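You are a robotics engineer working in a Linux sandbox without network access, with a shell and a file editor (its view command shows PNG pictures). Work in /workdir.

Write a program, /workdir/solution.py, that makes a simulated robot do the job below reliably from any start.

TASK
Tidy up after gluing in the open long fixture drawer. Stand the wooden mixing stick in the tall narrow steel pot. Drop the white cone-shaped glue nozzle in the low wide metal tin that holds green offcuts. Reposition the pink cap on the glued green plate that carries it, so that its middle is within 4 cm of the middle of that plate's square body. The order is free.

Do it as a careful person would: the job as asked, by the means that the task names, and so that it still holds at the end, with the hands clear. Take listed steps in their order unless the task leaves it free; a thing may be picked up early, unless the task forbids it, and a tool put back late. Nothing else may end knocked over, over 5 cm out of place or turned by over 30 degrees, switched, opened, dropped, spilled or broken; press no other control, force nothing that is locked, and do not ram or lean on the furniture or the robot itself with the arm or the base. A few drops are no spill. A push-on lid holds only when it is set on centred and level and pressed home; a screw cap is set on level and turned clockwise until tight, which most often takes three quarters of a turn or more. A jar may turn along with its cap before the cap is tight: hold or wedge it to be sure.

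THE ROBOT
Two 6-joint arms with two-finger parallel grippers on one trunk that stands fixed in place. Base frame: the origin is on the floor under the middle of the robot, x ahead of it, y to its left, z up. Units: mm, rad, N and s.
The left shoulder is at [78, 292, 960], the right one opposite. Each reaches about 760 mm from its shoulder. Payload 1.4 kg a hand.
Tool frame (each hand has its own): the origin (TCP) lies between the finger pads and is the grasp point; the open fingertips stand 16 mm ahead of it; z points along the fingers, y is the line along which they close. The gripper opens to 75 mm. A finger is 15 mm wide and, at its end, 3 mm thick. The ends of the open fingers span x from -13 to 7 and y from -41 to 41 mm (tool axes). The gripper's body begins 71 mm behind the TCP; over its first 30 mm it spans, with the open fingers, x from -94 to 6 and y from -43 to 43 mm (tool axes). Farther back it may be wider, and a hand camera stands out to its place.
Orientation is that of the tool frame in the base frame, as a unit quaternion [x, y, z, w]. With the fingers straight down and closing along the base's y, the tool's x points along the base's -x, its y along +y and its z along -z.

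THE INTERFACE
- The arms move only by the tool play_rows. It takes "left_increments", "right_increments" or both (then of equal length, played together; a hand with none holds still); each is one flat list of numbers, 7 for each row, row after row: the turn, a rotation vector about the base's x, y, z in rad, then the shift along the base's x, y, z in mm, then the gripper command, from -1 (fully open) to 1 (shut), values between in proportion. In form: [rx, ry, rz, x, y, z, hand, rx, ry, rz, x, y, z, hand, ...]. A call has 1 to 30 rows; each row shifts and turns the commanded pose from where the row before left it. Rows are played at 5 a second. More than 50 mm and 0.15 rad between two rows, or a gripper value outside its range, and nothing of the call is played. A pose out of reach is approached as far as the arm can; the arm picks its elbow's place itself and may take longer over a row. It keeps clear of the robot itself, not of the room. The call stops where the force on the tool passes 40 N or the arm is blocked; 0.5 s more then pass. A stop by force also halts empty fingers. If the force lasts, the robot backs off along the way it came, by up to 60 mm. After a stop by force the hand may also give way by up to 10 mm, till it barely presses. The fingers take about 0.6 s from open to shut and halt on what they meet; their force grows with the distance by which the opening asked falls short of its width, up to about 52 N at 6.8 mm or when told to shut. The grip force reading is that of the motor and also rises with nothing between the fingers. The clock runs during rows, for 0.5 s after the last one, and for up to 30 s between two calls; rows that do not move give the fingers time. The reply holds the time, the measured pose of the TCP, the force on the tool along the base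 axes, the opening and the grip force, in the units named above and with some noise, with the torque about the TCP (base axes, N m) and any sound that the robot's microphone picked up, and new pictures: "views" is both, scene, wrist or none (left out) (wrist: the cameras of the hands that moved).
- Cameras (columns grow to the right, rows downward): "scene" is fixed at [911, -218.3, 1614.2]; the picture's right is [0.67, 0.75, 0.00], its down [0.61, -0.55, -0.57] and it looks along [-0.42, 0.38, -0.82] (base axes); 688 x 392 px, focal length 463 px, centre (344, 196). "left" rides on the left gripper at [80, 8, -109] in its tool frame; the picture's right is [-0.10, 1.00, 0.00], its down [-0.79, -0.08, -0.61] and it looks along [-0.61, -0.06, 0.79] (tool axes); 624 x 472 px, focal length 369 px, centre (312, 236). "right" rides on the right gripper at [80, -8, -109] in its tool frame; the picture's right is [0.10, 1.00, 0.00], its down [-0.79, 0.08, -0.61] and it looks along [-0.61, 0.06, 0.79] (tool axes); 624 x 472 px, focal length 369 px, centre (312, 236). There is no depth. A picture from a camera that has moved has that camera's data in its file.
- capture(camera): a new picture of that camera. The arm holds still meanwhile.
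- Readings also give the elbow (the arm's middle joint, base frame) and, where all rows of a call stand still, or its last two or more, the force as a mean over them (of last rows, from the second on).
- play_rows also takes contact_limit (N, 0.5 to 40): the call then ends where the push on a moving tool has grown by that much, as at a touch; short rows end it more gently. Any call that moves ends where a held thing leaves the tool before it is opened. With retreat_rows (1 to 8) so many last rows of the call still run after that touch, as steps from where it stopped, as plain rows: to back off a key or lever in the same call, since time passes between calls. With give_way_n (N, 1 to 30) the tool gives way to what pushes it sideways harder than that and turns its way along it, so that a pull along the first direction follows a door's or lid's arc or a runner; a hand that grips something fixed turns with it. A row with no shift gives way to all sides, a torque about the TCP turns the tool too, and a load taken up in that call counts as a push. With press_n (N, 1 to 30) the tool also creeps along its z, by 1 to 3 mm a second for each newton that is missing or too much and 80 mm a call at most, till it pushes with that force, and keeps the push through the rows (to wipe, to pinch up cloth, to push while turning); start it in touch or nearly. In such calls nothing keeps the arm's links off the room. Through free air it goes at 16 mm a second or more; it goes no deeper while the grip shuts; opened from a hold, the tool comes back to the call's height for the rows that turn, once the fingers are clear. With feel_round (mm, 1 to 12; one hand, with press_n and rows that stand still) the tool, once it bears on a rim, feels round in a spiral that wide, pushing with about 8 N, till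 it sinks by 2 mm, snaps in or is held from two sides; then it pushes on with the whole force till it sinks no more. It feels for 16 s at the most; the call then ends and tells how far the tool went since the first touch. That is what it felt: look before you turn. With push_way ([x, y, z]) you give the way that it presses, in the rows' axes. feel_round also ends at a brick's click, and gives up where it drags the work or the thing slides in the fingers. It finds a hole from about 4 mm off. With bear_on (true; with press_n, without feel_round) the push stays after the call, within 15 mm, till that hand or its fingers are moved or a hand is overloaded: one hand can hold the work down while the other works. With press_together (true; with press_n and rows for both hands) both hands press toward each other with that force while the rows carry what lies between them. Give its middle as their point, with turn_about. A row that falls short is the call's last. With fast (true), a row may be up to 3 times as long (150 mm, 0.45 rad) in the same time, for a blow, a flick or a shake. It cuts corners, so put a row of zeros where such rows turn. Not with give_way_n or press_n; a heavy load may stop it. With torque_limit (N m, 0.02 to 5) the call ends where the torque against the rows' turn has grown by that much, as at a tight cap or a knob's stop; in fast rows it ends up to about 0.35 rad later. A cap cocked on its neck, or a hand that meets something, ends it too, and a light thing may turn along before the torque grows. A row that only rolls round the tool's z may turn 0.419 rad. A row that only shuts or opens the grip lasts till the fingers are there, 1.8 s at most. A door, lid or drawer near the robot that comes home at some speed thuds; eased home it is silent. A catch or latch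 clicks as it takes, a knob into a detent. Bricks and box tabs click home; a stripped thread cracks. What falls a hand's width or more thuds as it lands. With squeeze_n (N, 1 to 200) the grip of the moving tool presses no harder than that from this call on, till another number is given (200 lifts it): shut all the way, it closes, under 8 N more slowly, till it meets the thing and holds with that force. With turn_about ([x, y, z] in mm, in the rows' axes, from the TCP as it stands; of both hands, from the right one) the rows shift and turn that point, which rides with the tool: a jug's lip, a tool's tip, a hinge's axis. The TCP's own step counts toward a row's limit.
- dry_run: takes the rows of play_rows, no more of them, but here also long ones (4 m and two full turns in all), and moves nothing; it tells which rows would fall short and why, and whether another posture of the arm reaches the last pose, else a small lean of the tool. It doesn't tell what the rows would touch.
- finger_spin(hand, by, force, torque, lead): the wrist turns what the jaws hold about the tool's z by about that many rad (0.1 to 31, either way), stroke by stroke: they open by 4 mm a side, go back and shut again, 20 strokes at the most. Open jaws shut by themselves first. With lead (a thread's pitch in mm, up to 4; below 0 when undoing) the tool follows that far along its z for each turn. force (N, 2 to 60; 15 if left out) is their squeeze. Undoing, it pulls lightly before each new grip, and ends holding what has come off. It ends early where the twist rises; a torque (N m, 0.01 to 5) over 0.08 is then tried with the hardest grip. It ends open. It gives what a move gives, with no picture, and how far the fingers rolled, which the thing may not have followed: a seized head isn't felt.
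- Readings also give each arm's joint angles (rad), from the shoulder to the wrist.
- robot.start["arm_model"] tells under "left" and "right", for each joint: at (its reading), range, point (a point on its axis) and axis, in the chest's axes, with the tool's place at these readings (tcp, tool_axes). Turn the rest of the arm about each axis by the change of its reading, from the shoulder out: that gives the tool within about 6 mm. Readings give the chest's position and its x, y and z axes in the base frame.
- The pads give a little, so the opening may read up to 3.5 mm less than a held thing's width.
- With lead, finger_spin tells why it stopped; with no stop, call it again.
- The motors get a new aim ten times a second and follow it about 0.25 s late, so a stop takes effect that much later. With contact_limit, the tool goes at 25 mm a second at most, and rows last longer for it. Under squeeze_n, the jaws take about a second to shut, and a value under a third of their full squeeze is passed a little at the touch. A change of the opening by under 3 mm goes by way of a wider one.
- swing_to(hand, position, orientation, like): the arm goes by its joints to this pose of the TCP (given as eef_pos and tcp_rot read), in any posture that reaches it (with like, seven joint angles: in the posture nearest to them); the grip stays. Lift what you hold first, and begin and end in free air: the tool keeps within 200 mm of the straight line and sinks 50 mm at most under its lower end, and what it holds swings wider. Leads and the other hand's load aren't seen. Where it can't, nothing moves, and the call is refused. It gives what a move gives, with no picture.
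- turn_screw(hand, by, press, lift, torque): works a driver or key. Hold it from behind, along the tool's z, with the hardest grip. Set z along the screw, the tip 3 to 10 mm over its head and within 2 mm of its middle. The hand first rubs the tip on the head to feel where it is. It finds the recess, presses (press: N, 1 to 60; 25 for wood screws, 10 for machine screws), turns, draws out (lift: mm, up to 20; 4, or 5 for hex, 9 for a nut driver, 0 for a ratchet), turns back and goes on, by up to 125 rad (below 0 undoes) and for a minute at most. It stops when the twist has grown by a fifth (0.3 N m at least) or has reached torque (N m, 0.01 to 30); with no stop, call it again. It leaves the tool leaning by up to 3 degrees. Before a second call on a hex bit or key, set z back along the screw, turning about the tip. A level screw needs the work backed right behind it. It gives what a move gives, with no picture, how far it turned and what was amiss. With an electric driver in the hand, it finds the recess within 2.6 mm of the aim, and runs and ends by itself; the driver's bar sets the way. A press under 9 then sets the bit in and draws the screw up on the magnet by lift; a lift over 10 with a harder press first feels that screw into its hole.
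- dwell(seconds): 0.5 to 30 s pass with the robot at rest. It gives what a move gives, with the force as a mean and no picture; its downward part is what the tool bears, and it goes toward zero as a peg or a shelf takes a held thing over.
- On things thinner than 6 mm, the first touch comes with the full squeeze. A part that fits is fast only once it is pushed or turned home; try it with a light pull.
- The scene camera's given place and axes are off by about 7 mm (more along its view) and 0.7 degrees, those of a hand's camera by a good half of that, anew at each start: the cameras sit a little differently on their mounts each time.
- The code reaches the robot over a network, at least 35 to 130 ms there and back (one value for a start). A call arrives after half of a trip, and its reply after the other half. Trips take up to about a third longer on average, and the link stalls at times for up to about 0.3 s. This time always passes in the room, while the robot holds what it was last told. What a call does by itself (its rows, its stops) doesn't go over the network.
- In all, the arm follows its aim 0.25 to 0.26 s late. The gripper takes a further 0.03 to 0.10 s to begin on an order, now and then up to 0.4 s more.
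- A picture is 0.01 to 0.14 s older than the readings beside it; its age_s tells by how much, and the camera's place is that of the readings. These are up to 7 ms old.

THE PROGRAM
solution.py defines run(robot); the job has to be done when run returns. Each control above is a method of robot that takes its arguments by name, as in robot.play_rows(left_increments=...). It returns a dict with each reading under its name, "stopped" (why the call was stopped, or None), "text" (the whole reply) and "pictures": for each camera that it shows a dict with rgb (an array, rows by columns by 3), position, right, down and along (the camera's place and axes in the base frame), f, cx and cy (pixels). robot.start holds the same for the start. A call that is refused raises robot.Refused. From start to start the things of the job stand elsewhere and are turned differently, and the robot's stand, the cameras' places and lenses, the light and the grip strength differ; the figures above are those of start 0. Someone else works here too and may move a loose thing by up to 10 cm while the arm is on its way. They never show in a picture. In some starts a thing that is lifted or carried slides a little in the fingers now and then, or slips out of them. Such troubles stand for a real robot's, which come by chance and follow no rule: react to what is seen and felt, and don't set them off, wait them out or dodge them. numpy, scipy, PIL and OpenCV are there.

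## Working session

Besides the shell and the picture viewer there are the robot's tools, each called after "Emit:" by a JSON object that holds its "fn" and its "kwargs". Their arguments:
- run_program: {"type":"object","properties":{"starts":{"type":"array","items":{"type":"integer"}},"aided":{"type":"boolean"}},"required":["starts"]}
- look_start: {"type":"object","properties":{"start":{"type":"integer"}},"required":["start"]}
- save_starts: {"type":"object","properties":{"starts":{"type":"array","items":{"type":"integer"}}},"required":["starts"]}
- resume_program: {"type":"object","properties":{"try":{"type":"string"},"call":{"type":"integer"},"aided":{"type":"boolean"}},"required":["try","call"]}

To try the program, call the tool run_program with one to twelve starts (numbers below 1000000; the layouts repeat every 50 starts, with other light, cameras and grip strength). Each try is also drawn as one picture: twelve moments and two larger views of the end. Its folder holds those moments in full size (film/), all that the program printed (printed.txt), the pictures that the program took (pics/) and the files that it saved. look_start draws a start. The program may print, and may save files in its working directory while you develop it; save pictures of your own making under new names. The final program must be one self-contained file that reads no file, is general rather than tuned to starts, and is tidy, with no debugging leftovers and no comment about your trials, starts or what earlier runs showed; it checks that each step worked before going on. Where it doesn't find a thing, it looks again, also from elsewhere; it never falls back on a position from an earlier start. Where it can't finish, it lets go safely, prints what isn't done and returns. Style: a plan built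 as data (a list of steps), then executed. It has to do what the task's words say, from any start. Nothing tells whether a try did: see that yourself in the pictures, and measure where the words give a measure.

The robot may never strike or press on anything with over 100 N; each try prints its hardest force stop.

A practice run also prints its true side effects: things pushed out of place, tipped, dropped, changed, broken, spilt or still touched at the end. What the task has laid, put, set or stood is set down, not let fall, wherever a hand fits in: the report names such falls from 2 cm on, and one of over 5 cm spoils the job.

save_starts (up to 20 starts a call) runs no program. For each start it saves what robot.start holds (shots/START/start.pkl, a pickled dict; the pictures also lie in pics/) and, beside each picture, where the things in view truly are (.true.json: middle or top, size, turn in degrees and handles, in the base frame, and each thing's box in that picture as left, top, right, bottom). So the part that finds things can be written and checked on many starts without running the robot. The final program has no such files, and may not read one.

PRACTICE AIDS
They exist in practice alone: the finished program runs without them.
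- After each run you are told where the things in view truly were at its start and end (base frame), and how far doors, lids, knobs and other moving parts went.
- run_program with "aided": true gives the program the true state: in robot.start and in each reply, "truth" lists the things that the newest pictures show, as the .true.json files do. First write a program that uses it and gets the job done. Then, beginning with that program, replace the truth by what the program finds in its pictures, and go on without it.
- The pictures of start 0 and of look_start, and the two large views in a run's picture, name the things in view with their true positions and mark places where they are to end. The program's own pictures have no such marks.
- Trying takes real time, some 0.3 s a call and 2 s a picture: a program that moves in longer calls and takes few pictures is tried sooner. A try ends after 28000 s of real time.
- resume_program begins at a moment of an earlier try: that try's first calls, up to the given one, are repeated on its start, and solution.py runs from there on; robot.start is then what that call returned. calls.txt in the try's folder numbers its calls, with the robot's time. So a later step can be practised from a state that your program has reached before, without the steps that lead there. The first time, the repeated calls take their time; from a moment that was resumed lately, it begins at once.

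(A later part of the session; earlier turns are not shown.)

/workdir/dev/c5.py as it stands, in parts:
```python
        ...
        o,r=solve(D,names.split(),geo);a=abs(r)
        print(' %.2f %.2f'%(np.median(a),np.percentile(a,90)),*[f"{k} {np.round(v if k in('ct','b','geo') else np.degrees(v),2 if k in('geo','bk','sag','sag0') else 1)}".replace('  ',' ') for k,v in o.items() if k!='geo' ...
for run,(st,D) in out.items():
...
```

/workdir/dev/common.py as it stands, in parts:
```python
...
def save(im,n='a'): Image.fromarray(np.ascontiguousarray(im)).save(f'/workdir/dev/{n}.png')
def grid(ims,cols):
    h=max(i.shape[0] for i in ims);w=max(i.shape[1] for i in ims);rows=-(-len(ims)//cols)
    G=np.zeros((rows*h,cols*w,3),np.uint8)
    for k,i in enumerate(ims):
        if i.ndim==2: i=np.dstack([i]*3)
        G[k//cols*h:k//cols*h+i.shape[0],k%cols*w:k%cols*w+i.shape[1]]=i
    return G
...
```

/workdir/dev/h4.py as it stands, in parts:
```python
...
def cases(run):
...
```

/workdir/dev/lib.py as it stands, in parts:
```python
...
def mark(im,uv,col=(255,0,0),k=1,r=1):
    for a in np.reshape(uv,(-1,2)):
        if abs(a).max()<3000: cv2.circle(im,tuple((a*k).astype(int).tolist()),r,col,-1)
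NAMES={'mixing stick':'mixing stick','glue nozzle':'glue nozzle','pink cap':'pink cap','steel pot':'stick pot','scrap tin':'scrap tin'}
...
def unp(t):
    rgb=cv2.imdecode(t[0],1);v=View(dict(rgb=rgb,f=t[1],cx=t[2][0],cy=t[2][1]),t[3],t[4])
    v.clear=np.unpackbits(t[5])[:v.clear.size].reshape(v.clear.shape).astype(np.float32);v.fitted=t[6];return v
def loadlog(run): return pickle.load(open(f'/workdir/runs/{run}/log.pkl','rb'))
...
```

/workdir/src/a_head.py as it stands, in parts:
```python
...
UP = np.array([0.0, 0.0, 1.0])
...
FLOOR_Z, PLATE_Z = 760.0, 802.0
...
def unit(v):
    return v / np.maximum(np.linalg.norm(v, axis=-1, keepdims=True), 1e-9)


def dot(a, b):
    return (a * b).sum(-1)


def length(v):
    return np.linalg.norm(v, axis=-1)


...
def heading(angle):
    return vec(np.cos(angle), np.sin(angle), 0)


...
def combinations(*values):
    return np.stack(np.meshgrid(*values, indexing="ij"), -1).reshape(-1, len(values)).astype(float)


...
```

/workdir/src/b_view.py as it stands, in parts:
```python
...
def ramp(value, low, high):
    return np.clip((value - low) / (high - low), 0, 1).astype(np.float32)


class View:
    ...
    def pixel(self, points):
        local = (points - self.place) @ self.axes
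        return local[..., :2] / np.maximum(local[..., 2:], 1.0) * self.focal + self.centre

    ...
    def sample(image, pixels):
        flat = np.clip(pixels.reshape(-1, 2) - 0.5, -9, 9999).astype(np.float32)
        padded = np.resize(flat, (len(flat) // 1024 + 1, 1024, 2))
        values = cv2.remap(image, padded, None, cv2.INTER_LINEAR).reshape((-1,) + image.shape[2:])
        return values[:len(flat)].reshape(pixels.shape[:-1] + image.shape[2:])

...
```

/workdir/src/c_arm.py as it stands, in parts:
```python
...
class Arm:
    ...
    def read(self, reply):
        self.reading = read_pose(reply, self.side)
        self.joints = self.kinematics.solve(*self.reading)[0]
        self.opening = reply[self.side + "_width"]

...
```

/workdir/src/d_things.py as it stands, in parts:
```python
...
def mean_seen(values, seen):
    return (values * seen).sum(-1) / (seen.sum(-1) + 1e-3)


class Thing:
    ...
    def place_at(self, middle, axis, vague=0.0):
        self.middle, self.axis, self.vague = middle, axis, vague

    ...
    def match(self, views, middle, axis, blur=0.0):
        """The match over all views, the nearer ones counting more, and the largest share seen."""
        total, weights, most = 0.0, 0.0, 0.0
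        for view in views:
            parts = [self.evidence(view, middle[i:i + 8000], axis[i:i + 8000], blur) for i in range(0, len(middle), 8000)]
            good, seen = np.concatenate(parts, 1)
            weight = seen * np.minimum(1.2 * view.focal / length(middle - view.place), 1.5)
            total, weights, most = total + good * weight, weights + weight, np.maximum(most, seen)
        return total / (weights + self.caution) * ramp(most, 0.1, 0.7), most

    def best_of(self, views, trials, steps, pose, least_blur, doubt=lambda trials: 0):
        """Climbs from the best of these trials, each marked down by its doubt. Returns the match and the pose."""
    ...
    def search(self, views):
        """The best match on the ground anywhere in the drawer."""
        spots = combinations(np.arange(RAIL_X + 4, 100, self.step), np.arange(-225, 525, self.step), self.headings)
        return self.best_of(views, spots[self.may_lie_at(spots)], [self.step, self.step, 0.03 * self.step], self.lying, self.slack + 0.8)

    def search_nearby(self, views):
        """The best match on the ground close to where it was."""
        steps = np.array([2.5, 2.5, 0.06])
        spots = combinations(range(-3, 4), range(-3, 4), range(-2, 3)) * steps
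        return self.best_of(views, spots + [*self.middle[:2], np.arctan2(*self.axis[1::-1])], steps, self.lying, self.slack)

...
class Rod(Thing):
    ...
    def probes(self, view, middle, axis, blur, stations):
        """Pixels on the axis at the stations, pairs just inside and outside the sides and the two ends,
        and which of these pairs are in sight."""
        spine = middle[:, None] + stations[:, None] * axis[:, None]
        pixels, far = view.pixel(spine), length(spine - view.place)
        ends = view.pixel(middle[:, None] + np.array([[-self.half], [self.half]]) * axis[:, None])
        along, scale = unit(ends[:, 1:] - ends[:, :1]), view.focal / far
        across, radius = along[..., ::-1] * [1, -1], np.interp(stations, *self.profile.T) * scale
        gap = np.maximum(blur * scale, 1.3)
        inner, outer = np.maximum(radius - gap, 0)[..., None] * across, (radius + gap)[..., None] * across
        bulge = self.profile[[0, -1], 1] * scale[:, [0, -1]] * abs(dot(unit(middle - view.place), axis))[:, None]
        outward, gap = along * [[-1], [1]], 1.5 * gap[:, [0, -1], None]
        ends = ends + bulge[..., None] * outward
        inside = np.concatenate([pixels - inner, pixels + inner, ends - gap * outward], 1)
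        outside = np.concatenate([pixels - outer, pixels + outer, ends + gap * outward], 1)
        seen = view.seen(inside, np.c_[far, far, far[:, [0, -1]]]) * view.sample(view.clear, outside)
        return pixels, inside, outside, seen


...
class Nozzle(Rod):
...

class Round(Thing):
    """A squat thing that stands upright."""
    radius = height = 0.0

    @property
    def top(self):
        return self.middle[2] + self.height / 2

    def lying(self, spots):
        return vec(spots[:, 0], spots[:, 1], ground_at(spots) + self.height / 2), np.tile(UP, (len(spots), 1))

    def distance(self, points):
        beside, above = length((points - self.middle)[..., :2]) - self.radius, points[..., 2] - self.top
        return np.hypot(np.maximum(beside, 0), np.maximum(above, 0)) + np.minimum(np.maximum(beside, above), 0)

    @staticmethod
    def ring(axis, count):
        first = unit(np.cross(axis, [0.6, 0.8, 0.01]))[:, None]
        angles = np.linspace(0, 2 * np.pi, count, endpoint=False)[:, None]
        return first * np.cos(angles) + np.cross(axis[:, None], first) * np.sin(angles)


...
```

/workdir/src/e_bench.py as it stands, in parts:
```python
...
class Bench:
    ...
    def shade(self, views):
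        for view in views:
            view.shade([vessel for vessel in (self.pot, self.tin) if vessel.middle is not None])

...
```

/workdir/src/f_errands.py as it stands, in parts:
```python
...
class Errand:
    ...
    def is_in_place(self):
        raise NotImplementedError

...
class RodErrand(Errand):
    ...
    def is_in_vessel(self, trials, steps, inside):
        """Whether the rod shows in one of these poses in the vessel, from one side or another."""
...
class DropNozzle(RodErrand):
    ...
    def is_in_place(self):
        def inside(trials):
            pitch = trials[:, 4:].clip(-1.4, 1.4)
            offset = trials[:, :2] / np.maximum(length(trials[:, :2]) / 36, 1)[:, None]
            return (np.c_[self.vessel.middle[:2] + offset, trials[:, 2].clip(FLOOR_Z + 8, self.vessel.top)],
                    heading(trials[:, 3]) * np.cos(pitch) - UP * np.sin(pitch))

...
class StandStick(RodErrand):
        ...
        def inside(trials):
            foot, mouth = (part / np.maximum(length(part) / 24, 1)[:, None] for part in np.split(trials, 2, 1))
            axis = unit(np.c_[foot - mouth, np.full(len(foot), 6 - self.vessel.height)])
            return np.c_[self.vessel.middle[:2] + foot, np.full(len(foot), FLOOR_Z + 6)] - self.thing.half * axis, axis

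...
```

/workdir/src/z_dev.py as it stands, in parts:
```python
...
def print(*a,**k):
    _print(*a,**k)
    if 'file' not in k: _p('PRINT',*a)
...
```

```bash
cd /workdir && cat src/f_errands.py; cat dev/lib.py dev/h4.py dev/h5.py dev/lg.sh; ls runs dev
```

```text
# ---------------------------------------------------------------- the three parts of the job

def lowest_tip(places, axes, opening):
    corners = both_fingers(TIP_CORNERS, opening + 5)
    return places[:, 2] + (axes[:, 2] @ corners.T).min(-1)


class Errand:
    """Picks up one thing and puts it where it belongs."""
    title, opening, release, widths, squeeze, topples = "", OPEN, OPEN, (0, OPEN), 20, 0.0

    def __init__(self, bench, thing, vessel=None):
        self.bench, self.thing, self.vessel = bench, thing, vessel
        self.taken_from, self.tried = None, False

    def grasps(self):
        """The tool's places and axes, the ways back from there, the costs, and the thing's axis for each grasp."""
        raise NotImplementedError

    def rests(self):
        """The middles and axes that the thing may be let go at, the ways back from there, and the costs."""
        raise NotImplementedError

    def is_in_place(self):
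        raise NotImplementedError

    def is_done(self):
        return not self.bench.held and (not self.vessel or self.vessel.middle is not None) and self.is_in_place()

    def rate(self, places, axes, ways, costs, opening):
        """Adds to the costs for little room along these ways."""
        joints, room = self.bench.arm.solve(places + np.linspace(0, 1, 4)[:, None, None] * ways, axes)
        room, gaps = room.min(0), np.full(len(places), -1.0)
        gaps[room > 0] = self.bench.gaps(joints[:, room > 0], opening, without=[self.thing]).min(0)
        costs = costs + 25 * np.exp(-gaps.clip(0) / 4) + 15 * np.exp(-room.clip(0) / 10)
        return np.where(gaps > 0, costs, np.inf), joints[-1]

    def best_put(self, hold, joints, stay=1.5):
        """The cost, the tool's place and axes, and the way back for putting down what is held so."""
        middles, ways_along, ways, costs = (np.repeat(part, 24, 0) for part in self.rests())
        spins = turn(UP * np.resize(np.arange(24) * np.pi / 12, (len(costs), 1)))
        axes = frames(ways_along, [0.6, 0.8, 0.01]) @ spins @ frames(hold[1], [0, 1, 0]).T
        places = middles - axes @ hold[0]
        costs, before = self.rate(places, axes, ways, costs, self.release)
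        costs = costs + stay * length(before - joints)
        best = costs.argmin()
        return costs[best], places[best], axes[best], ways[best]

    def best_grasp(self, stay):
        """The grasp that is easiest together with its put; stay weighs the way from where the arm is."""
        places, axes, ways, costs, thing_axes = self.grasps()
        costs, before = self.rate(places, axes, ways, costs, self.opening)
        costs = costs + stay * length(before - self.bench.arm.wanted)
        costs[costs < np.inf] += 30 * np.exp(-self.bench.free_gaps(before[costs < np.inf]) / 5)
        best, puts = (np.inf,), {}
        for index in np.argsort(costs):
            if costs[index] >= best[0]:
                break
            hold = (self.thing.middle - places[index]) @ axes[index] * [1, 0, 1], unit(thing_axes[index] @ axes[index] * [1, 0, 1])
            key = (*np.round(hold[1], 1), round(hold[0] @ hold[1] / 5))
            if key not in puts:
                puts[key] = self.best_put(hold, before[index])[0]
            if costs[index] + puts[key] < best[0]:
                best = costs[index] + puts[key], places[index], axes[index], ways[index], hold
        if best[0] == np.inf:
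            raise Trouble(f"there is no room to take the {self.thing.name} and put it down")
        return best[1:]

    def come_before(self, choose):
        """Goes to the start of the chosen way in, and looks there, until the choice made anew begins where the hand is."""
        bench, arm = self.bench, self.bench.arm
        choice = choose(False)
        for _ in range(5):
            place, axes, way = choice[:3]
            bench.travel(arm.solve(place + way, axes)[0])
            bench.look()
            self.check_grip()
            gone = bench.missing()
            if gone:
                bench.survey(gone)
            choice = choose(not gone)
            place, axes, way = choice[:3]
            here, turned = arm.pose()
            if not gone and length(place + way - here) < 25 and length(turn_between(turned, axes)) < 0.2:
                arm.line(place + way, axes, 10)
                bench.way_out = place + way, axes
                return choice
        raise Trouble(f"the hand does not get into place for the {self.thing.name}")

    def check_grip(self):
        if self.bench.held and not self.widths[0] < self.bench.arm.opening < self.widths[1]:
            raise Trouble(f"the {self.thing.name} is not in the hand")

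    def go_in(self, place, axes, way):
        self.bench.arm.line(place + 14 * unit(way), axes, 10)
        self.bench.arm.settle(1)
        self.bench.arm.line(place, axes, 4)

    def pick_up(self):
        bench, arm = self.bench, self.bench.arm
        place, axes, way, hold = self.come_before(lambda stay: self.best_grasp(40 if stay else 1))
        arm.set_grip(self.opening, 2)
        self.go_in(place, axes, way)
        arm.set_grip(0, 6, squeeze_n=self.squeeze)
        bench.held, bench.hold, self.taken_from = self.thing, hold, (place, axes, way)
        self.check_grip()
        arm.line(place + 22 * UP, axes, 6)
        bench.back_out()
        self.check_grip()

    def choose_put(self, stay):
        cost, *put = self.best_put(self.bench.hold, self.bench.arm.wanted, 40 if stay else 1.5)
        if cost == np.inf:
            raise Trouble(f"there is no room to put the {self.thing.name} down")
        return put

    def let_go_at(self, place, axes, way):
        bench, arm = self.bench, self.bench.arm
        self.go_in(place, axes, way)
        self.check_grip()
        self.thing.place_at(place + axes @ bench.hold[0], axes @ bench.hold[1], self.topples)
        arm.set_grip(self.release, 5)
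        bench.held = None
        bench.back_out()
        arm.set_grip(OPEN, 2)

    def carry_out(self):
        bench = self.bench
        sought = [thing for thing in (self.vessel, self.thing) if thing in bench.loose_things() and (self.tried or thing.middle is None)]
        self.tried = True
        if sought:
            bench.survey(sought)
        if not bench.held:
            self.pick_up()
        self.let_go_at(*self.come_before(self.choose_put))

    def recover(self):
        """After trouble: leaves the tight place, and opens a hand that has lost its load."""
        bench, arm = self.bench, self.bench.arm
        if bench.held and not self.widths[0] < arm.opening < self.widths[1]:
            bench.held = None
            arm.set_grip(max(self.opening, arm.opening), 3)
        bench.back_out()
        if not bench.held:
            arm.set_grip(OPEN, 3)

    def give_up(self):
        """Sets a thing that is still held down where it was taken."""
        if self.bench.held:
            place, axes, way = self.taken_from
            self.bench.travel(self.bench.arm.solve(place + way, axes)[0])
            self.bench.way_out = place + way, axes
            self.let_go_at(place + 2 * UP, axes, way)


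class RodErrand(Errand):
    """Grips a rod across, at station along its axis, with the lower fingertip tip_gap above the ground."""
    station, tip_gap, ends, tip_opening = 0.0, 0.0, [1], 0.0

    def grasps(self):
        end, side, tilt, lean = combinations(self.ends, [-1, 1], np.radians(np.arange(-30, 61, 10)),
                                             np.radians(np.arange(-40, 41, 5))).T[..., None]
        axis = end * self.thing.axis
        level = unit(axis * [1, 1, 0])
        axes = turn(level * lean) @ frames(np.sin(tilt) * level - np.cos(tilt) * UP, side * np.cross(UP, level))
        places = self.thing.middle + self.station * axis - axes @ PAD
        inward = apply(turn(level * lean), -UP)
        rise = ground_at(self.thing.middle) + self.tip_gap - lowest_tip(places, axes, self.tip_opening)
        places = places + inward * (rise / inward[:, 2])[:, None]
        return places, axes, 65 * unit(UP - axes[..., 2]), (25 * lean ** 2 + 3 * tilt ** 2)[:, 0], axis

    def is_in_vessel(self, trials, steps, inside):
        """Whether the rod shows in one of these poses in the vessel, from one side or another."""
        bench, views = self.bench, []
        self.thing.stowed = True
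        for _ in range(3):
            bench.look_at(self.vessel.middle + UP * self.vessel.height / 2, views)
            views.append(bench.views[0])
            if self.vessel in bench.missing():
                bench.survey([self.vessel])
                views = bench.views[:1]
            bench.shade(views + bench.views[1:])
            match, middle, axis = self.thing.best_of(views + bench.views[1:], trials, steps, inside, self.thing.slack + 0.5)
            if match >= self.thing.sure:
                self.thing.place_at(middle, axis, self.topples / 3)
                return True
        self.thing.stowed = False
        return False


class DropNozzle(RodErrand):
    title, opening, release, widths = "drop the glue nozzle in the tin", 38.0, 36.0, (12, 26)
    station, tip_gap, tip_opening = -36.5, 3.0, 38.0

    def rests(self):
        bearing, pitch = combinations(np.radians(np.arange(0, 360, 15)), np.radians([40, 50, 60])).T
        axis = heading(bearing) * np.cos(pitch)[:, None] - UP * np.sin(pitch)[:, None]
        tip = self.vessel.middle * [1, 1, 0] + 30 * heading(bearing) + (FLOOR_Z + 9) * UP
        return tip - self.thing.half * axis, axis, np.tile(62 * UP, (len(pitch), 1)), 12 * (pitch - 0.7)

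    def is_in_place(self):
        def inside(trials):
            pitch = trials[:, 4:].clip(-1.4, 1.4)
            offset = trials[:, :2] / np.maximum(length(trials[:, :2]) / 36, 1)[:, None]
            return (np.c_[self.vessel.middle[:2] + offset, trials[:, 2].clip(FLOOR_Z + 8, self.vessel.top)],
                    heading(trials[:, 3]) * np.cos(pitch) - UP * np.sin(pitch))

        trials = combinations(np.arange(-30, 31, 5), np.arange(-30, 31, 5), np.arange(772, 810, 7),
                              np.radians(np.arange(0, 360, 12)), np.radians(np.arange(-45, 61, 15)))
        return self.is_in_vessel(trials[length(trials[:, :2]) < 32], [5, 5, 5, 0.15, 0.15], inside)


class StandStick(RodErrand):
    title, opening, release, widths = "stand the mixing stick in the pot", 26.0, 45.0, (3, 13)
    station, tip_gap, ends, tip_opening, topples = -42.0, -1.5, [-1, 1], 8.0, 45.0

    def rests(self):
        bearing, lean = np.r_[[(0, 0)], combinations(np.radians(np.arange(0, 360, 45)), np.radians([9, 18]))].T
        axis = heading(bearing) * np.sin(lean)[:, None] - UP * np.cos(lean)[:, None]
        foot = self.vessel.middle + axis * (FLOOR_Z + 6 - self.vessel.middle[2]) / axis[:, 2:]
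        return foot - self.thing.half * axis, axis, -92 * axis, 40 * lean ** 2

    def is_in_place(self):
        def inside(trials):
            foot, mouth = (part / np.maximum(length(part) / 24, 1)[:, None] for part in np.split(trials, 2, 1))
            axis = unit(np.c_[foot - mouth, np.full(len(foot), 6 - self.vessel.height)])
            return np.c_[self.vessel.middle[:2] + foot, np.full(len(foot), FLOOR_Z + 6)] - self.thing.half * axis, axis

        return self.is_in_vessel(combinations(*[np.arange(-24, 25, 4)] * 4), [4] * 4, inside)


class CentreCap(Errand):
    title, widths = "set the pink cap on the plate's middle", (62, 74)

    def grasps(self):
        bearing, side, tilt = combinations(np.radians(np.arange(0, 360, 7.5)), [-1, 1], np.radians(np.arange(5, 66, 5))).T
        ahead = heading(bearing)
        axes = frames(ahead * np.sin(tilt)[:, None] - UP * np.cos(tilt)[:, None], side[:, None] * np.cross(UP, ahead))
        places = self.thing.middle - axes @ PAD
        places[:, 2] += ground_at(self.thing.middle) + 5 - lowest_tip(places, axes, OPEN)
        return places, axes, 45 * UP - 55 * ahead, 4 * (tilt - 0.5) ** 2, np.tile(UP, (len(tilt), 1))

    def rests(self):
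        spots = NUB + combinations([-17, -9, 0, 9], [-12, -4, 4])
        middles, axes = self.thing.lying(spots)
        gaps = np.min([np.full(len(spots), 99)] + [thing.distance(middles) - self.thing.radius for thing in self.bench.loose_things()
                                                   if thing is not self.thing and thing.middle is not None], 0)
        costs = np.where(gaps > 4, 0.1 * length(spots) + 0.1 * length(spots - NUB), np.inf)
        return middles + UP, axes, np.tile(36 * UP, (len(spots), 1)), costs

    def is_in_place(self):
        bench = self.bench
        bench.look_at(UP * PLATE_Z)
        bench.shade(bench.views)
        return bench.find(self.thing, bench.views) and length(self.thing.middle[:2]) < 33


import sys,glob; sys.path.insert(0,'/workdir/dev')
exec(''.join(open(f).read() for f in sorted(glob.glob('/workdir/src/[a-y]_*.py'))))
from common import truth,start,RW,origin,zoom,save,grid,pickle,json
np.set_printoptions(precision=2,suppress=True,linewidth=220)
def viewW(pic,o):
    v=View(pic);v.place=RW.T@(v.place-o);v.axes=RW.T@v.axes;return v
def mark(im,uv,col=(255,0,0),k=1,r=1):
    for a in np.reshape(uv,(-1,2)):
        if abs(a).max()<3000: cv2.circle(im,tuple((a*k).astype(int).tolist()),r,col,-1)
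NAMES={'mixing stick':'mixing stick','glue nozzle':'glue nozzle','pink cap':'pink cap','steel pot':'stick pot','scrap tin':'scrap tin'}
def packv(v): return (v.rgb,v.focal,v.centre,v.place,v.axes,v.clear.astype(np.uint8))
def unpackv(t):
    v=View(dict(rgb=t[0],f=t[1],cx=t[2][0],cy=t[2][1]),t[3],t[4]);v.clear=t[5].astype(np.float32);return v
def trueW(s,name): return RW.T@(np.array(truth(s)[NAMES[name]]['centre'])-origin(s))

def unp(t):
    rgb=cv2.imdecode(t[0],1);v=View(dict(rgb=rgb,f=t[1],cx=t[2][0],cy=t[2][1]),t[3],t[4])
    v.clear=np.unpackbits(t[5])[:v.clear.size].reshape(v.clear.shape).astype(np.float32);v.fitted=t[6];return v
def loadlog(run): return pickle.load(open(f'/workdir/runs/{run}/log.pkl','rb'))
CLS={c.name:c for c in(Pot,Tin,Cap,Stick,Nozzle)}
def outline(th,m,a):
    if isinstance(th,Rod): return m+np.linspace(-th.half,th.half,9)[:,None]*a
    return m+a*th.height/2+th.ring(a[None],24)[0]*(th.radius-(3 if isinstance(th,Cap) else 0))
def draw(e,k=0,z=1):
    v=unp(e['views'][k]);im=cv2.resize(v.rgb,None,fx=z,fy=z,interpolation=cv2.INTER_CUBIC)
    P=plate_edges(v)[0];P=P[(P-v.place)@v.axes[:,2]>30];mark(im,v.pixel(P),(255,255,0),z)
    for n,c in CLS.items():
        if NAMES[n] in e['truth']:
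            m,a=e['truth'][NAMES[n]];mark(im,v.pixel(outline(c(),m,a if issubclass(c,Rod) or a[2]>0 else -a)),(0,255,255),z)
    return im
from lib import *
import time
def cases(run):
    L=loadlog(run);pos=neg=None;negs=[]
    for e in L:
        tin=Tin();tin.place_at(e['est']['scrap tin'][0],UP)
        if tin.middle is None or e['held']: continue
        V=[unp(t) for t in e['views']]
        if not V[0].fitted or tin.evidence(V[0],tin.middle[None],UP[None],0)[1][0]<.8 or unit(V[0].place-tin.middle)[2]<.6: continue
        for v in V: v.shade([tin])
        m,a=e['truth']['glue nozzle']
        yield length((m-tin.middle)[:2])<40,V,tin,m,a
if __name__=='__main__':
  for run in sys.argv[1:]:
    out=[];n=[0,0]
    for inn,V,tin,m,a in cases(run):
        n[int(inn)]+=1
        if n[int(inn)]>2: continue
        e=DropNozzle(None,Nozzle(),tin);got={}
        def fake(trials,steps,inside): got.update(r=e.thing.best_of(V,trials,steps,inside,1.2))
        e.is_in_vessel=fake;e.is_in_place();sc,mm,aa=got['r']
        if inn:
            a=a*-np.sign(a[2]);t=e.thing.best_of(V,np.zeros((1,6)),[1.5]*3+[.03]*3,lambda t:(m+t[:,:3].clip(-3,3),unit(a+t[:,3:].clip(-.05,.05))),1.2)[0]
            out.append('IN %.2f/%.0f,%.0f° (true %.2f)'%(sc,length(mm-m),np.degrees(np.arccos(aa@a)),t))
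        else: out.append('empty %.2f'%sc)
    print(run[4:],*out,sep='  ')
from h4 import *
ims=[]
for run in sys.argv[1:]:
    for inn,V,tin,m,a in cases(run):
        if not inn: continue
        e=DropNozzle(None,Nozzle(),tin);got={}
        def fake(trials,steps,inside): got.update(r=e.thing.best_of(V,trials,steps,inside,1.2))
        e.is_in_vessel=fake;e.is_in_place();sc,mm,aa=got['r'];print(m-tin.middle,a,mm-tin.middle,aa)
        v=V[0];im=v.rgb.copy();mark(im,v.pixel(outline(e.thing,m,a)),(0,255,255));_,i,o,s=e.thing.probes(v,mm[None],aa[None],0,np.linspace(-39,37,10));mark(im,((i+o)/2)[s>.5]);mark(im,((i+o)/2)[s<.5],(0,0,255))
        u=v.pixel(tin.middle+10*UP).astype(int);w=120;ims.append(np.pad(im,((w,w),(w,w),(0,0)))[u[1]:u[1]+2*w,u[0]:u[0]+2*w]);break
save(grid(ims,6))
#!/bin/bash
# lg.sh run [from [to]] : lines of calls from..to
awk -v a=${2:-0} -v b=${3:-9999} '{n=substr($0,2,3)+0; if(n>=a&&n<=b) print}' /workdir/runs/$1/dev.txt | tr -s ' ' | sed 's/ [0-9.]*s$//; s/^\[ *\([0-9]*\) [0-9]*\]/\1/' | cut -c1-${4:-160}
dev:
CC.pkl
a.png
b.png
c1.py
c2.py
c3.py
c4.py
c5.py
c6.py
c_007_start1.png
c_008_start0.png
c_008_start2.png
c_008_start20.png
c_008_start3.png
cal.pkl
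common.py
core0.py
f1.py
f10.py
f11.py
f2.py
f3.py
f4.py
f5.py
f6.py
f7.py
f8.py
f9.py
g1.py
h1.py
h2.py
h3.py
h4.py
h5.py
kin.py
lg.sh
lib.py
m0.png
m1.png
mock.py
o1.txt
o2.txt
plan0.py
reg.py
replay.py
sh.py
src_old
starts.pkl
t1.py
t2.py
t3.py
t4.py
t5.py
t6.py
t7.py
t8.py
tab.py
views_007_start1.pkl
views_008_start0.pkl
views_008_start2.pkl
views_008_start20.pkl
views_008_start3.pkl
vl.py
x1.py
x2.py
x3.py
x4.py
xarm.py
xlib.py

runs:
003_start0
004_start0
005_start0
006_start0
007_start0
007_start1
007_start2
007_start20
007_start3
007_start6
008_start0
008_start2
008_start20
008_start3
009_start0
010_start0
011_start0
011_start1
011_start2
011_start3
012_start2
012_start21
012_start3
012_start5
012_start6
012_start8
```

```bash
cd /workdir/dev && export OMP_NUM_THREADS=1 OPENBLAS_NUM_THREADS=1 && cat > h6.py <<'EOF'
from h4 import *
ims=[];E=[]
for run in sys.argv[1:]:
    n=[0,0]
    for inn,V,tin,m,a in cases(run):
        n[int(inn)]+=1
        if n[int(inn)]>1: continue
        v=V[0];im=v.rgb.copy()
        u=v.pixel(tin.middle+10*UP).astype(int);w=int(1.35*45*v.focal/length(tin.middle-v.place))
        c=np.pad(im,((w,w),(w,w),(0,0)))[u[1]:u[1]+2*w,u[0]:u[0]+2*w]
        (ims if inn else E).append(cv2.resize(c,(220,220),interpolation=cv2.INTER_CUBIC))
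save(grid(ims+E,6))
EOF
python h6.py 012_start2 012_start21 012_start3 012_start5 012_start6 012_start8
```

```text
(no output)
```

View /workdir/dev/a.png

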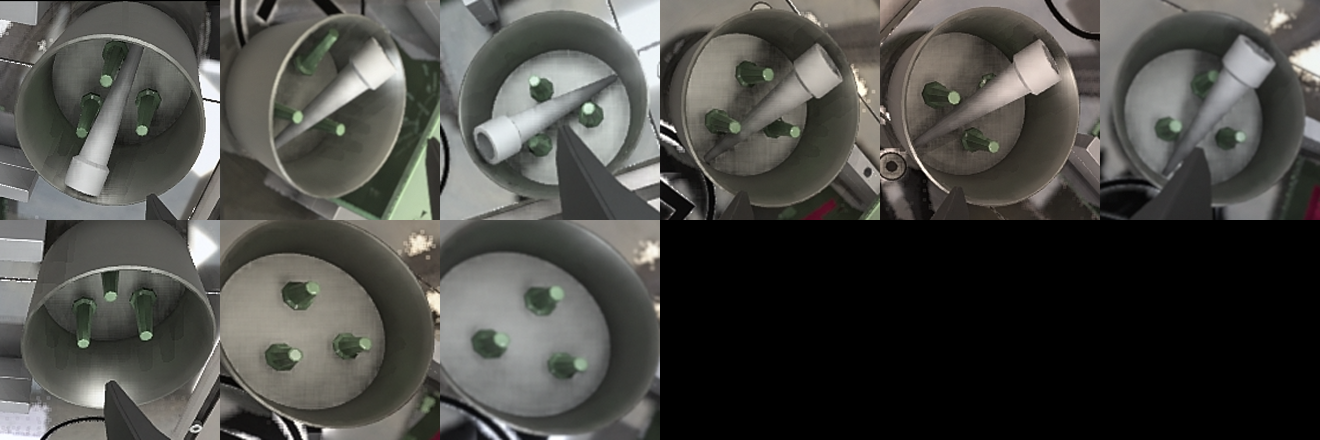

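```bash
cd /workdir && export OMP_NUM_THREADS=1 OPENBLAS_NUM_THREADS=1 && python - <<'EOF'
import re
p='src/d_things.py';s=open(p).read()
s=s.replace("""        bulge = self.profile[[0, -1], 1] * scale[:, [0, -1]] * abs(dot(unit(middle - view.place), axis))[:, None]
""","""        end_on = abs(dot(unit(middle - view.place), axis))[:, None]
        bulge = self.profile[[0, -1], 1] * scale[:, [0, -1]] * end_on
""")
s=s.replace("""        return pixels, inside, outside, seen
""","""        return pixels, inside, outside, seen * (1 - ramp(end_on, 0.75, 0.95))
""")
open(p,'w').write(s)
p='src/f_errands.py';s=open(p).read()
a=s.index("        def inside(trials):\n            pitch");b=s.index("class StandStick")
s=s[:a]+'''        def inside(trials):
            pitch = trials[:, 4:].clip(-0.75, 0.75)
            play = 50 - self.thing.half * np.cos(pitch)
            offset = trials[:, :2] / np.maximum(length(trials[:, :2])[:, None] / play, 1)
            height = FLOOR_Z + 3 + self.thing.half * abs(np.sin(pitch)) + trials[:, 2:3].clip(0, 16)
            return np.c_[self.vessel.middle[:2] + offset, height], heading(trials[:, 3]) * np.cos(pitch) - UP * np.sin(pitch)

        trials = combinations(range(-16, 17, 4), range(-16, 17, 4), [2, 8, 14],
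                              np.radians(np.arange(0, 360, 8)), np.radians(np.arange(-40, 41, 10)))
        return self.is_in_vessel(trials, [4, 4, 4, 0.1, 0.1], inside)


'''+s[b:]
open(p,'w').write(s)
EOF
cd dev; python h4.py 011_start0 011_start1 011_start2 011_start3 012_start2 012_start21 012_start3 012_start5 012_start6 012_start8; python h5.py 012_start2 012_start21 012_start3 012_start5 012_start6 012_start8
```

```text
start0  IN 0.28/8,60° (true 0.08)
start1  IN 0.29/2,158° (true 0.12)
start2  IN 0.21/14,33° (true 0.04)  IN 0.24/4,55° (true 0.01)
start3
start2  empty 0.08  IN 0.28/8,56° (true 0.19)
start21  IN 0.32/12,55° (true 0.02)
start3  IN 0.25/11,103° (true 0.18)
start5  empty 0.16  empty 0.12  IN 0.21/11,65° (true 0.03)
start6  IN 0.26/13,65° (true 0.03)
start8  empty 0.16  IN 0.27/3,10° (true 0.24)
[-1.9   1.99  4.  ] [-0.35 -0.76 -0.54] [ 0.5  10.08  4.41] [-0.13 -0.93  0.34]
[-2.07 -0.22  4.  ] [-0.48 -0.68 -0.56] [5.75 8.38 3.2 ] [-0.6  -0.72  0.35]
[-0.92  0.12  4.  ] [ 0.01 -0.83 -0.56] [-3.08  7.1  11.91] [-0.09  0.73 -0.68]
[ 0.94 -1.64  4.  ] [-0.31 -0.78 -0.54] [3.11 8.47 6.52] [-0.32 -0.79  0.53]
[-7.02 -1.73  5.  ] [-0.35 -0.74 -0.57] [-4.15  6.56 15.1 ] [-0.37 -0.78  0.5 ]
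[ 0.78 -0.36  4.  ] [-0.12 -0.83 -0.54] [ 1.47 -1.48  6.97] [-0.14 -0.72 -0.68]
```

View /workdir/dev/a.png

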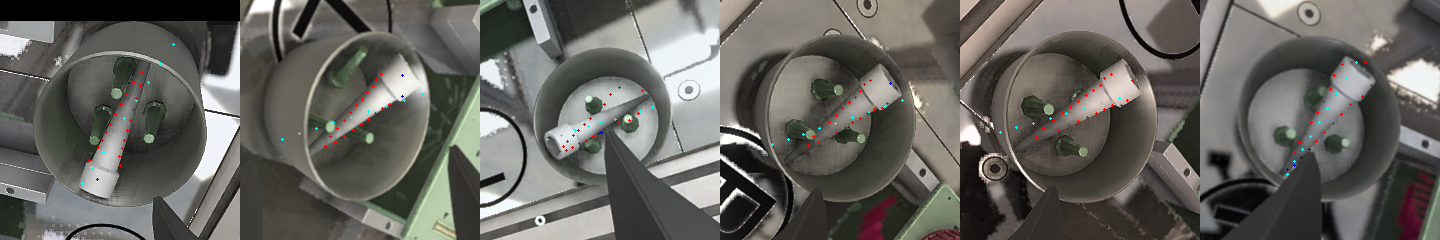

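```bash
cd /workdir/dev && export OMP_NUM_THREADS=1 OPENBLAS_NUM_THREADS=1 && cat > h7.py <<'EOF'
from h4 import *
import lib
mode=sys.argv[1]
def evidence(self, view, middle, axis, blur):
    stations = np.array([-35, -20, -2, 16, 34.0] if blur > 2.5 else [-39, -33, -26, -17, -8, 1, 10, 19, 28, 37.0])
    spine, inside, outside, seen = self.probes(view, middle, axis, blur, stations)
    spine_seen = np.minimum(*np.split(seen[:, :-2], 2, 1))
    seen[:, -2:] *= len(stations) / 5
    contrast = view.sample(view.light, inside) - view.sample(view.light, outside)
    outline = mean_seen(np.maximum(ramp(contrast, 0.03, 0.3), ramp(-contrast, 0.05, 0.3)*(1 if 'a' in mode else .6)), seen)
    thick=stations<-10
    white = mean_seen(view.sample(view.white, spine[:,thick]), spine_seen[:,thick])
    cone=stations>-30;s=spine_seen[:,cone]
    uneven = mean_seen(abs(np.diff(view.sample(view.light, spine[:,cone]),2)), s[:, 2:] * s[:, :-2]*s[:,1:-1])
    return outline * white * (1 - 0.8 * ramp(uneven, 0.03, 0.15 + 0.05 * blur)), seen.sum(-1) / (2.4 * len(stations))
Nozzle.evidence=evidence
for run in sys.argv[2:]:
    out=[];n=[0,0]
    for inn,V,tin,m,a in cases(run):
        n[int(inn)]+=1
        if n[int(inn)]>3: continue
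        e=DropNozzle(None,Nozzle(),tin);got={}
        def fake(trials,steps,inside): got.update(r=e.thing.best_of(V,trials,steps,inside,1.5))
        e.is_in_vessel=fake;e.is_in_place();sc,mm,aa=got['r']
        if inn:
            a=a*-np.sign(a[2]);out.append('IN %.2f/%.0f,%.0f°'%(sc,length(mm-m),np.degrees(np.arccos(aa@a))))
        else: out.append('empty %.2f'%sc)
    print(run[4:],*out,sep='  ')
EOF
R="011_start0 011_start1 011_start2 012_start2 012_start21 012_start3 012_start5 012_start6 012_start8"; python h7.py a $R > o1.txt & python h7.py b $R > o2.txt; wait; cat o1.txt o2.txt
```

```text
start0  IN 0.44/7,14°
start1  IN 0.46/5,22°
start2  IN 0.48/3,32°  IN 0.51/6,32°
start2  empty 0.20  IN 0.49/3,16°
start21  IN 0.49/13,25°
start3  IN 0.47/2,11°
start5  empty 0.23  empty 0.17  IN 0.39/4,15°
start6  IN 0.47/8,18°
start8  empty 0.20  IN 0.40/5,8°
start0  IN 0.43/3,15°
start1  IN 0.43/5,20°
start2  IN 0.43/7,32°  IN 0.51/6,32°
start2  empty 0.18  IN 0.48/3,14°
start21  IN 0.46/8,27°
start3  IN 0.42/2,11°
start5  empty 0.21  empty 0.16  IN 0.38/6,60°
start6  IN 0.45/4,19°
start8  empty 0.18  IN 0.39/6,3°
```

```bash
cd /workdir/dev && export OMP_NUM_THREADS=1 OPENBLAS_NUM_THREADS=1 && cat > h8.py <<'EOF'
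from lib import *
mode=sys.argv[1]
src=open('h7.py').read()
if mode!='old': exec(src[src.index('def evidence'):src.index('for run in')])
for run in sys.argv[2:]:
    L=loadlog(run);views=[];out=[]
    for e in L[:4]:
        if e['held']: break
        V=[unp(t) for t in e['views']]
        views=(V[:1] if V[0].fitted else [])+views[:2]
        if len(views)<2: continue
        ves=[]
        for c in(Pot,Tin):
            t=c();t.place_at(e['truth'][NAMES[c.name]][0],UP);ves.append(t)
        for v in views+V[1:]: v.shade(ves)
        m,a=e['truth']['glue nozzle'];n=Nozzle()
        sc,mm,aa=n.search(views+V[1:])
        n.may_lie_at=lambda s:length(s[:,:2]-m[:2])>60
        f=n.search(views+V[1:])
        out.append('%.2f(%.0f,%.0f°) false %.2f@%.0f'%(sc,length(mm-m),np.degrees(np.arccos(abs(aa@a))),f[0],length(f[1]-m)))
    print(run[4:],*out,sep='   ')
EOF
R="011_start0 011_start1 011_start2 011_start3 012_start2 012_start21 012_start3 012_start5 012_start6 012_start8"; time (python h8.py old $R > o1.txt & python h8.py b $R > o2.txt; wait); cat o1.txt o2.txt
```

```text
start0   0.51(2,2°) false 0.32@92   0.57(2,2°) false 0.34@226   0.53(2,2°) false 0.33@227
start1   0.54(3,2°) false 0.34@206   0.46(5,0°) false 0.33@146   0.48(5,2°) false 0.38@68
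start2   0.44(4,0°) false 0.39@80   0.33(143,14°) false 0.40@96   0.45(8,1°) false 0.33@135
start3   0.33(10,39°) false 0.31@252   0.33(249,87°) false 0.29@139   0.33(379,83°) false 0.33@380
start2   0.41(226,16°) false 0.41@198   0.53(1,3°) false 0.42@198   0.61(1,3°) false 0.38@230
start21   0.54(3,2°) false 0.38@72   0.59(2,2°) false 0.35@77   0.54(3,1°) false 0.29@81
start3   0.35(11,17°) false 0.31@142   0.52(3,3°) false 0.30@103   0.56(1,4°) false 0.43@80
start5   0.31(192,79°) false 0.29@190   0.49(1,2°) false 0.37@102   0.65(1,2°) false 0.46@72
start6   0.43(5,3°) false 0.27@122   0.52(5,3°) false 0.27@152   0.58(4,2°) false 0.27@148
start8   0.35(18,17°) false 0.31@193   0.51(3,3°) false 0.28@104   0.58(3,3°) false 0.40@81
start0   0.52(3,1°) false 0.34@74   0.55(3,1°) false 0.33@229   0.52(3,4°) false 0.34@274
start1   0.44(52,14°) false 0.34@129   0.37(3,2°) false 0.38@105   0.49(5,2°) false 0.36@96
start2   0.40(80,7°) false 0.40@83   0.33(183,36°) false 0.33@190   0.47(8,2°) false 0.36@185
start3   0.32(136,5°) false 0.33@136   0.33(136,5°) false 0.33@136   0.42(360,15°) false 0.32@68
start2   0.42(190,9°) false 0.42@231   0.46(1,3°) false 0.41@226   0.63(1,2°) false 0.42@180
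start21   0.51(2,2°) false 0.40@76   0.62(2,2°) false 0.39@72   0.56(3,1°) false 0.31@74
start3   0.32(5,47°) false 0.31@287   0.40(4,3°) false 0.33@129   0.59(1,4°) false 0.34@84
start5   0.40(7,0°) false 0.34@223   0.50(1,2°) false 0.40@101   0.63(2,2°) false 0.49@83
start6   0.43(5,0°) false 0.34@102   0.57(4,1°) false 0.35@151   0.60(9,3°) false 0.35@151
start8   0.32(195,79°) false 0.35@102   0.43(0,4°) false 0.32@129   0.60(4,3°) false 0.44@75
real	7m28.462s
user	13m51.443s
sys	0m5.599s
```

```bash
cd /workdir/dev && export OMP_NUM_THREADS=1 OPENBLAS_NUM_THREADS=1 && cat > h9.py <<'EOF'
from lib import *
def setup(run,k=4):
    L=loadlog(run);views=[]
    for e in L[:k]:
        if e['held']: break
        V=[unp(t) for t in e['views']]
        views=(V[:1] if V[0].fitted else [])+views[:2];last=e;W=views+V[1:]
    ves=[]
    for c in(Pot,Tin):
        t=c();t.place_at(last['truth'][NAMES[c.name]][0],UP);ves.append(t)
    for v in W: v.shade(ves)
    return W,last['truth']['glue nozzle']
def crop(v,n,m,a,w0=60,S=150):
    u=v.pixel(m).astype(int);w=max(int(w0*v.focal/length(m-v.place)),5)
    if (abs(u-v.centre)>v.centre+w-2).any(): return np.zeros((S,S,3),np.uint8)
    c=np.pad(v.rgb,((3*w,3*w),(3*w,3*w),(0,0)))[u[1]+2*w:u[1]+4*w,u[0]+2*w:u[0]+4*w]
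    c=cv2.resize(c,(S,S),interpolation=cv2.INTER_CUBIC)
    _,i,o,s=n.probes(v,m[None],a[None],0,np.linspace(-39,37,6));p=((i+o)/2-u+w)*S/2/w
    mark(c,p[s>.5]);mark(c,p[s<=.5],(0,0,255))
    g,se=n.evidence(v,m[None],a[None],1.2);cv2.putText(c,'%.2f %.1f'%(g[0],se[0]),(2,12),0,.45,(255,255,0),1)
    return c
if __name__=='__main__':
  ims=[]
  for run in sys.argv[2:]:
    W,(m,a)=setup(run,3);n=Nozzle()
    n.place_at(m,a*(1 if a[2]<0 else -1));t=n.search_nearby(W)
    n.may_lie_at=lambda s:length(s[:,:2]-m[:2])>60
    f=n.search(W);print(run,'%.2f %.2f'%(t[0],f[0]),m,f[1])
    for r in(t,f): ims+=([crop(v,n,*r[1:]) for v in W]+[np.zeros((150,150,3),np.uint8)]*4)[:4]
  cv2.imwrite(sys.argv[1],grid(ims,8)[...,::-1])
EOF
python h9.py m0.png 011_start2 011_start3 012_start2 & python h9.py m1.png 012_start21 012_start5 011_start1; wait; python -c "
import cv2,numpy as np
cv2.imwrite('a.png',np.vstack([cv2.imread('m0.png'),cv2.imread('m1.png')]))"
```

```text
011_start2 0.31 0.40 [-201.94  -32.31  767.  ] [-264.22 -105.74  766.8 ]
011_start3 0.20 0.29 [-201.53  -32.31  767.  ] [-106.38   59.39  808.8 ]
012_start2 0.52 0.42 [-201.94  -32.31  767.  ] [-260.37  157.27  766.8 ]
012_start21 0.48 0.35 [-202.24  -32.11  767.  ] [-257.28   21.68  766.8 ]
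012_start5 0.44 0.37 [-201.74  -32.11  767.  ] [-262.78   49.16  766.8 ]
011_start1 0.42 0.33 [-202.24  -32.11  767.  ] [-253.15  104.75  766.8 ]
```

View /workdir/dev/a.png

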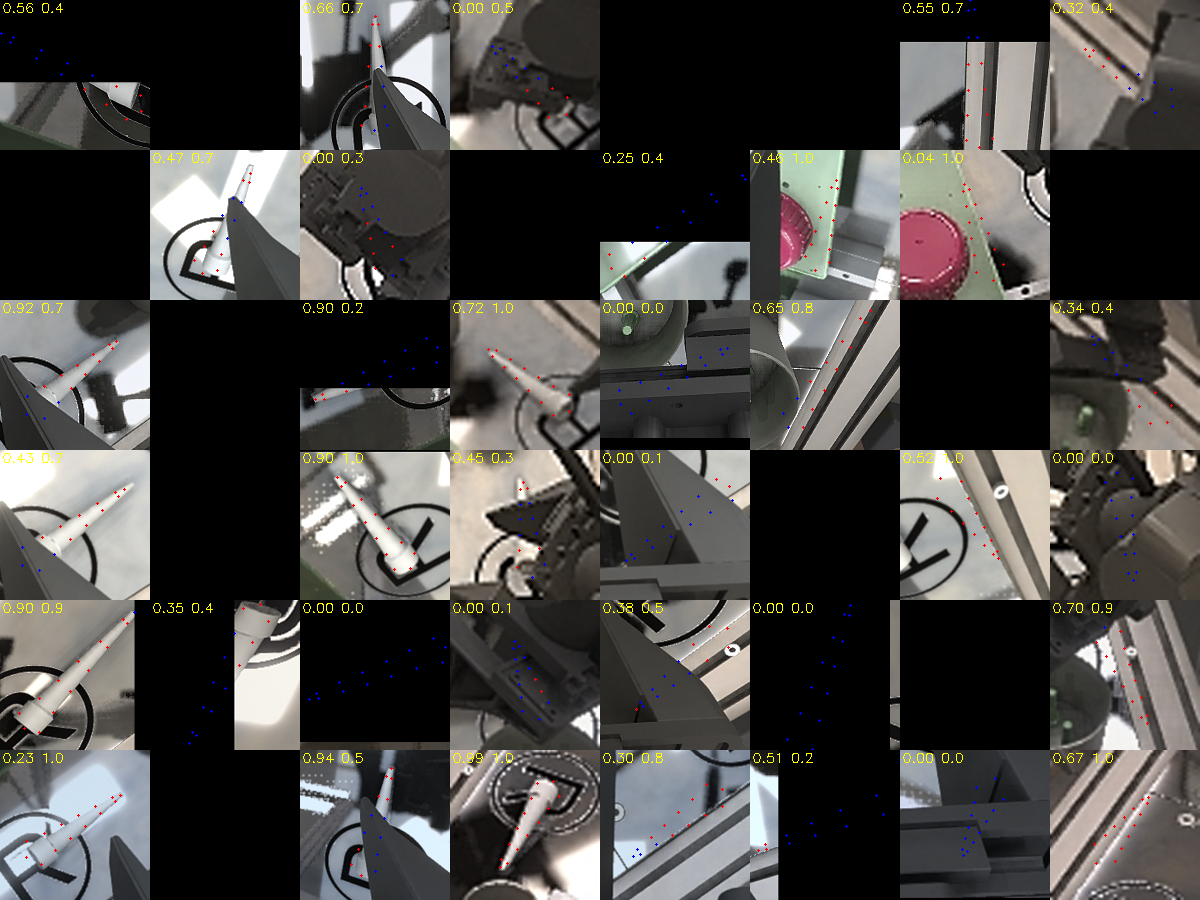

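```bash
cd /workdir && export OMP_NUM_THREADS=1 OPENBLAS_NUM_THREADS=1 && python - <<'EOF'
p='src/d_things.py';s=open(p).read()
a=s.index("        total, weights, most = 0.0, 0.0, 0.0");b=s.index("        return total / (weights")
s=s[:a]+'''        total, weights, most = np.zeros((3, len(middle)))
        for view in views:
            shown = np.flatnonzero((abs(view.pixel(middle) - view.centre) < view.centre + 30).all(-1))
            for part in np.array_split(shown, len(shown) // 4000 + 1) if len(shown) else []:
                good, seen = self.evidence(view, middle[part], axis[part], blur)
                weight = seen * np.minimum(1.2 * view.focal / length(middle[part] - view.place), 1.5)
                total[part] += good * weight
                weights[part] += weight
                most[part] = np.maximum(most[part], seen)
'''+s[b:]
a=s.index("        stations = np.array([-35, -20, -2, 16, 34.0]");b=s.index("class Round")
s=s[:a]+'''        body = [-35, -20, -2, 16, 34] if blur > 2.5 else [-39, -33, -26, -17, -8, 1, 10, 19, 28, 37]
        stations = np.array([-64, -53, *body, 53, 64.0])
        spine, inside, outside, seen = self.probes(view, middle, axis, blur, stations)
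        contrast = view.sample(view.light, inside) - view.sample(view.light, outside)
        edge = np.maximum(ramp(contrast, 0.03, 0.3), 0.6 * ramp(-contrast, 0.05, 0.3))
        sides, sides_seen = (part[:, :-2].reshape(len(middle), 2, -1) for part in (edge, seen))
        goes_on = (sides * sides_seen)[..., [[0, 1], [-1, -2]]].min(-1).mean(-1)
        outline = np.sort(mean_seen(sides[..., 2:-2], sides_seen[..., 2:-2]) - 0.7 * goes_on) @ [0.75, 0.25]
        outline = outline.clip(0) * (1 - 0.25 * ((1 - edge) * seen)[:, -2:].sum(-1))
        spine, shown, body = spine[:, 2:-2], sides_seen[..., 2:-2].min(1), np.array(body)
        white = mean_seen(view.sample(view.white, spine), shown * np.where(body < -10, 1, 0.3))
        cone, bend = shown[:, body > -30], np.diff(view.sample(view.light, spine[:, body > -30]), 2)
        uneven = mean_seen(abs(bend), cone[:, 2:] * cone[:, 1:-1] * cone[:, :-2])
        return outline * white * (1 - 0.8 * ramp(uneven, 0.04, 0.2 + 0.05 * blur)), shown.mean(-1)


'''+s[b:]
open(p,'w').write(s)
EOF
cd dev; cat > h8.py <<'EOF'
from h9 import *
import time
for run in sys.argv[1:]:
    out=[];t0=time.time()
    for k in (3,4):
        W,(m,a)=setup(run,k);n=Nozzle()
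        n.place_at(m,a*(1 if a[2]<0 else -1));t=n.search_nearby(W)
        n.may_lie_at=lambda s:length(s[:,:2]-m[:2])>60
        f=n.search(W)
        out.append('%.2f(%.0f,%.0f°) false %.2f@%s'%(t[0],length(t[1]-m),np.degrees(np.arccos(abs(t[2]@a))),f[0],f[1][:2].round()))
    print(run[4:],*out,'%.0fs'%(time.time()-t0),sep='   ')
EOF
python h8.py 011_start0 011_start1 011_start2 011_start3 012_start2  > o1.txt & python h8.py 012_start21 012_start3 012_start5 012_start6 012_start8 > o2.txt; wait; cat o1.txt o2.txt;  python h4.py 011_start0 011_start1 011_start2 012_start2 012_start21 012_start3 012_start5 012_start6 012_start8
```

```text
start0   0.36(1,4°) false 0.40@[-264.   85.]   0.47(3,3°) false 0.30@[ 68. -55.]   21s
start1   0.34(2,3°) false 0.29@[-259.  180.]   0.34(4,0°) false 0.32@[-266.    6.]   22s
start2   0.16(4,5°) false 0.25@[-110.   71.]   0.47(9,0°) false 0.35@[105. -60.]   21s
start3   0.07(10,7°) false 0.22@[-183.  353.]   0.15(3,4°) false 0.29@[-195.  322.]   20s
start2   0.45(1,3°) false 0.29@[-261.  123.]   0.57(1,3°) false 0.37@[-267.   -3.]   20s
start21   0.46(2,1°) false 0.30@[-265.  183.]   0.39(4,2°) false 0.29@[-233.   34.]   23s
start3   0.52(3,3°) false 0.22@[ 80. -39.]   0.52(1,4°) false 0.30@[-263.   19.]   22s
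start5   0.50(4,3°) false 0.32@[-259.   21.]   0.60(1,2°) false 0.37@[-263.    5.]   20s
start6   0.40(5,2°) false 0.21@[-126.  189.]   0.53(9,2°) false 0.18@[-81. 154.]   21s
start8   0.48(5,2°) false 0.38@[-259.  -10.]   0.52(2,2°) false 0.34@[-264.   11.]   20s
start0  IN 0.38/7,59° (true 0.12)
start1  IN 0.40/3,16° (true 0.16)
start2  IN 0.31/4,82° (true 0.01)  IN 0.45/8,54° (true 0.01)
start2  empty 0.07  IN 0.45/3,14° (true 0.21)
start21  IN 0.43/7,27° (true 0.05)
start3  IN 0.24/14,77° (true 0.16)
start5  empty 0.11  empty 0.08  IN 0.28/15,63° (true 0.03)
start6  IN 0.38/6,20° (true 0.05)
start8  empty 0.11  IN 0.30/6,4° (true 0.26)
```

```bash
cd /workdir/dev && export OMP_NUM_THREADS=1 OPENBLAS_NUM_THREADS=1 && sed -i 's/setup(run,3)/setup(run,4)/' h9.py && (python h9.py m0.png 011_start0 011_start2 012_start2 & python h9.py m1.png 012_start21 012_start5 011_start1; wait); python -c "
import cv2,numpy as np
cv2.imwrite('a.png',np.vstack([cv2.imread('m0.png'),cv2.imread('m1.png')]))"
```

```text
011_start0 0.47 0.30 [-202.44  -32.31  767.  ] [ 68.45 -54.91 808.8 ]
011_start2 0.47 0.35 [-201.94  -32.31  767.  ] [104.87 -59.53 808.8 ]
012_start2 0.57 0.37 [-201.94  -32.31  767.  ] [-266.92   -2.64  766.8 ]
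012_start21 0.39 0.29 [-202.24  -32.11  767.  ] [-233.14   34.5   766.8 ]
012_start5 0.60 0.37 [-201.74  -32.11  767.  ] [-262.83    5.41  766.8 ]
011_start1 0.34 0.32 [-202.24  -32.11  767.  ] [-266.14    5.69  766.8 ]
```

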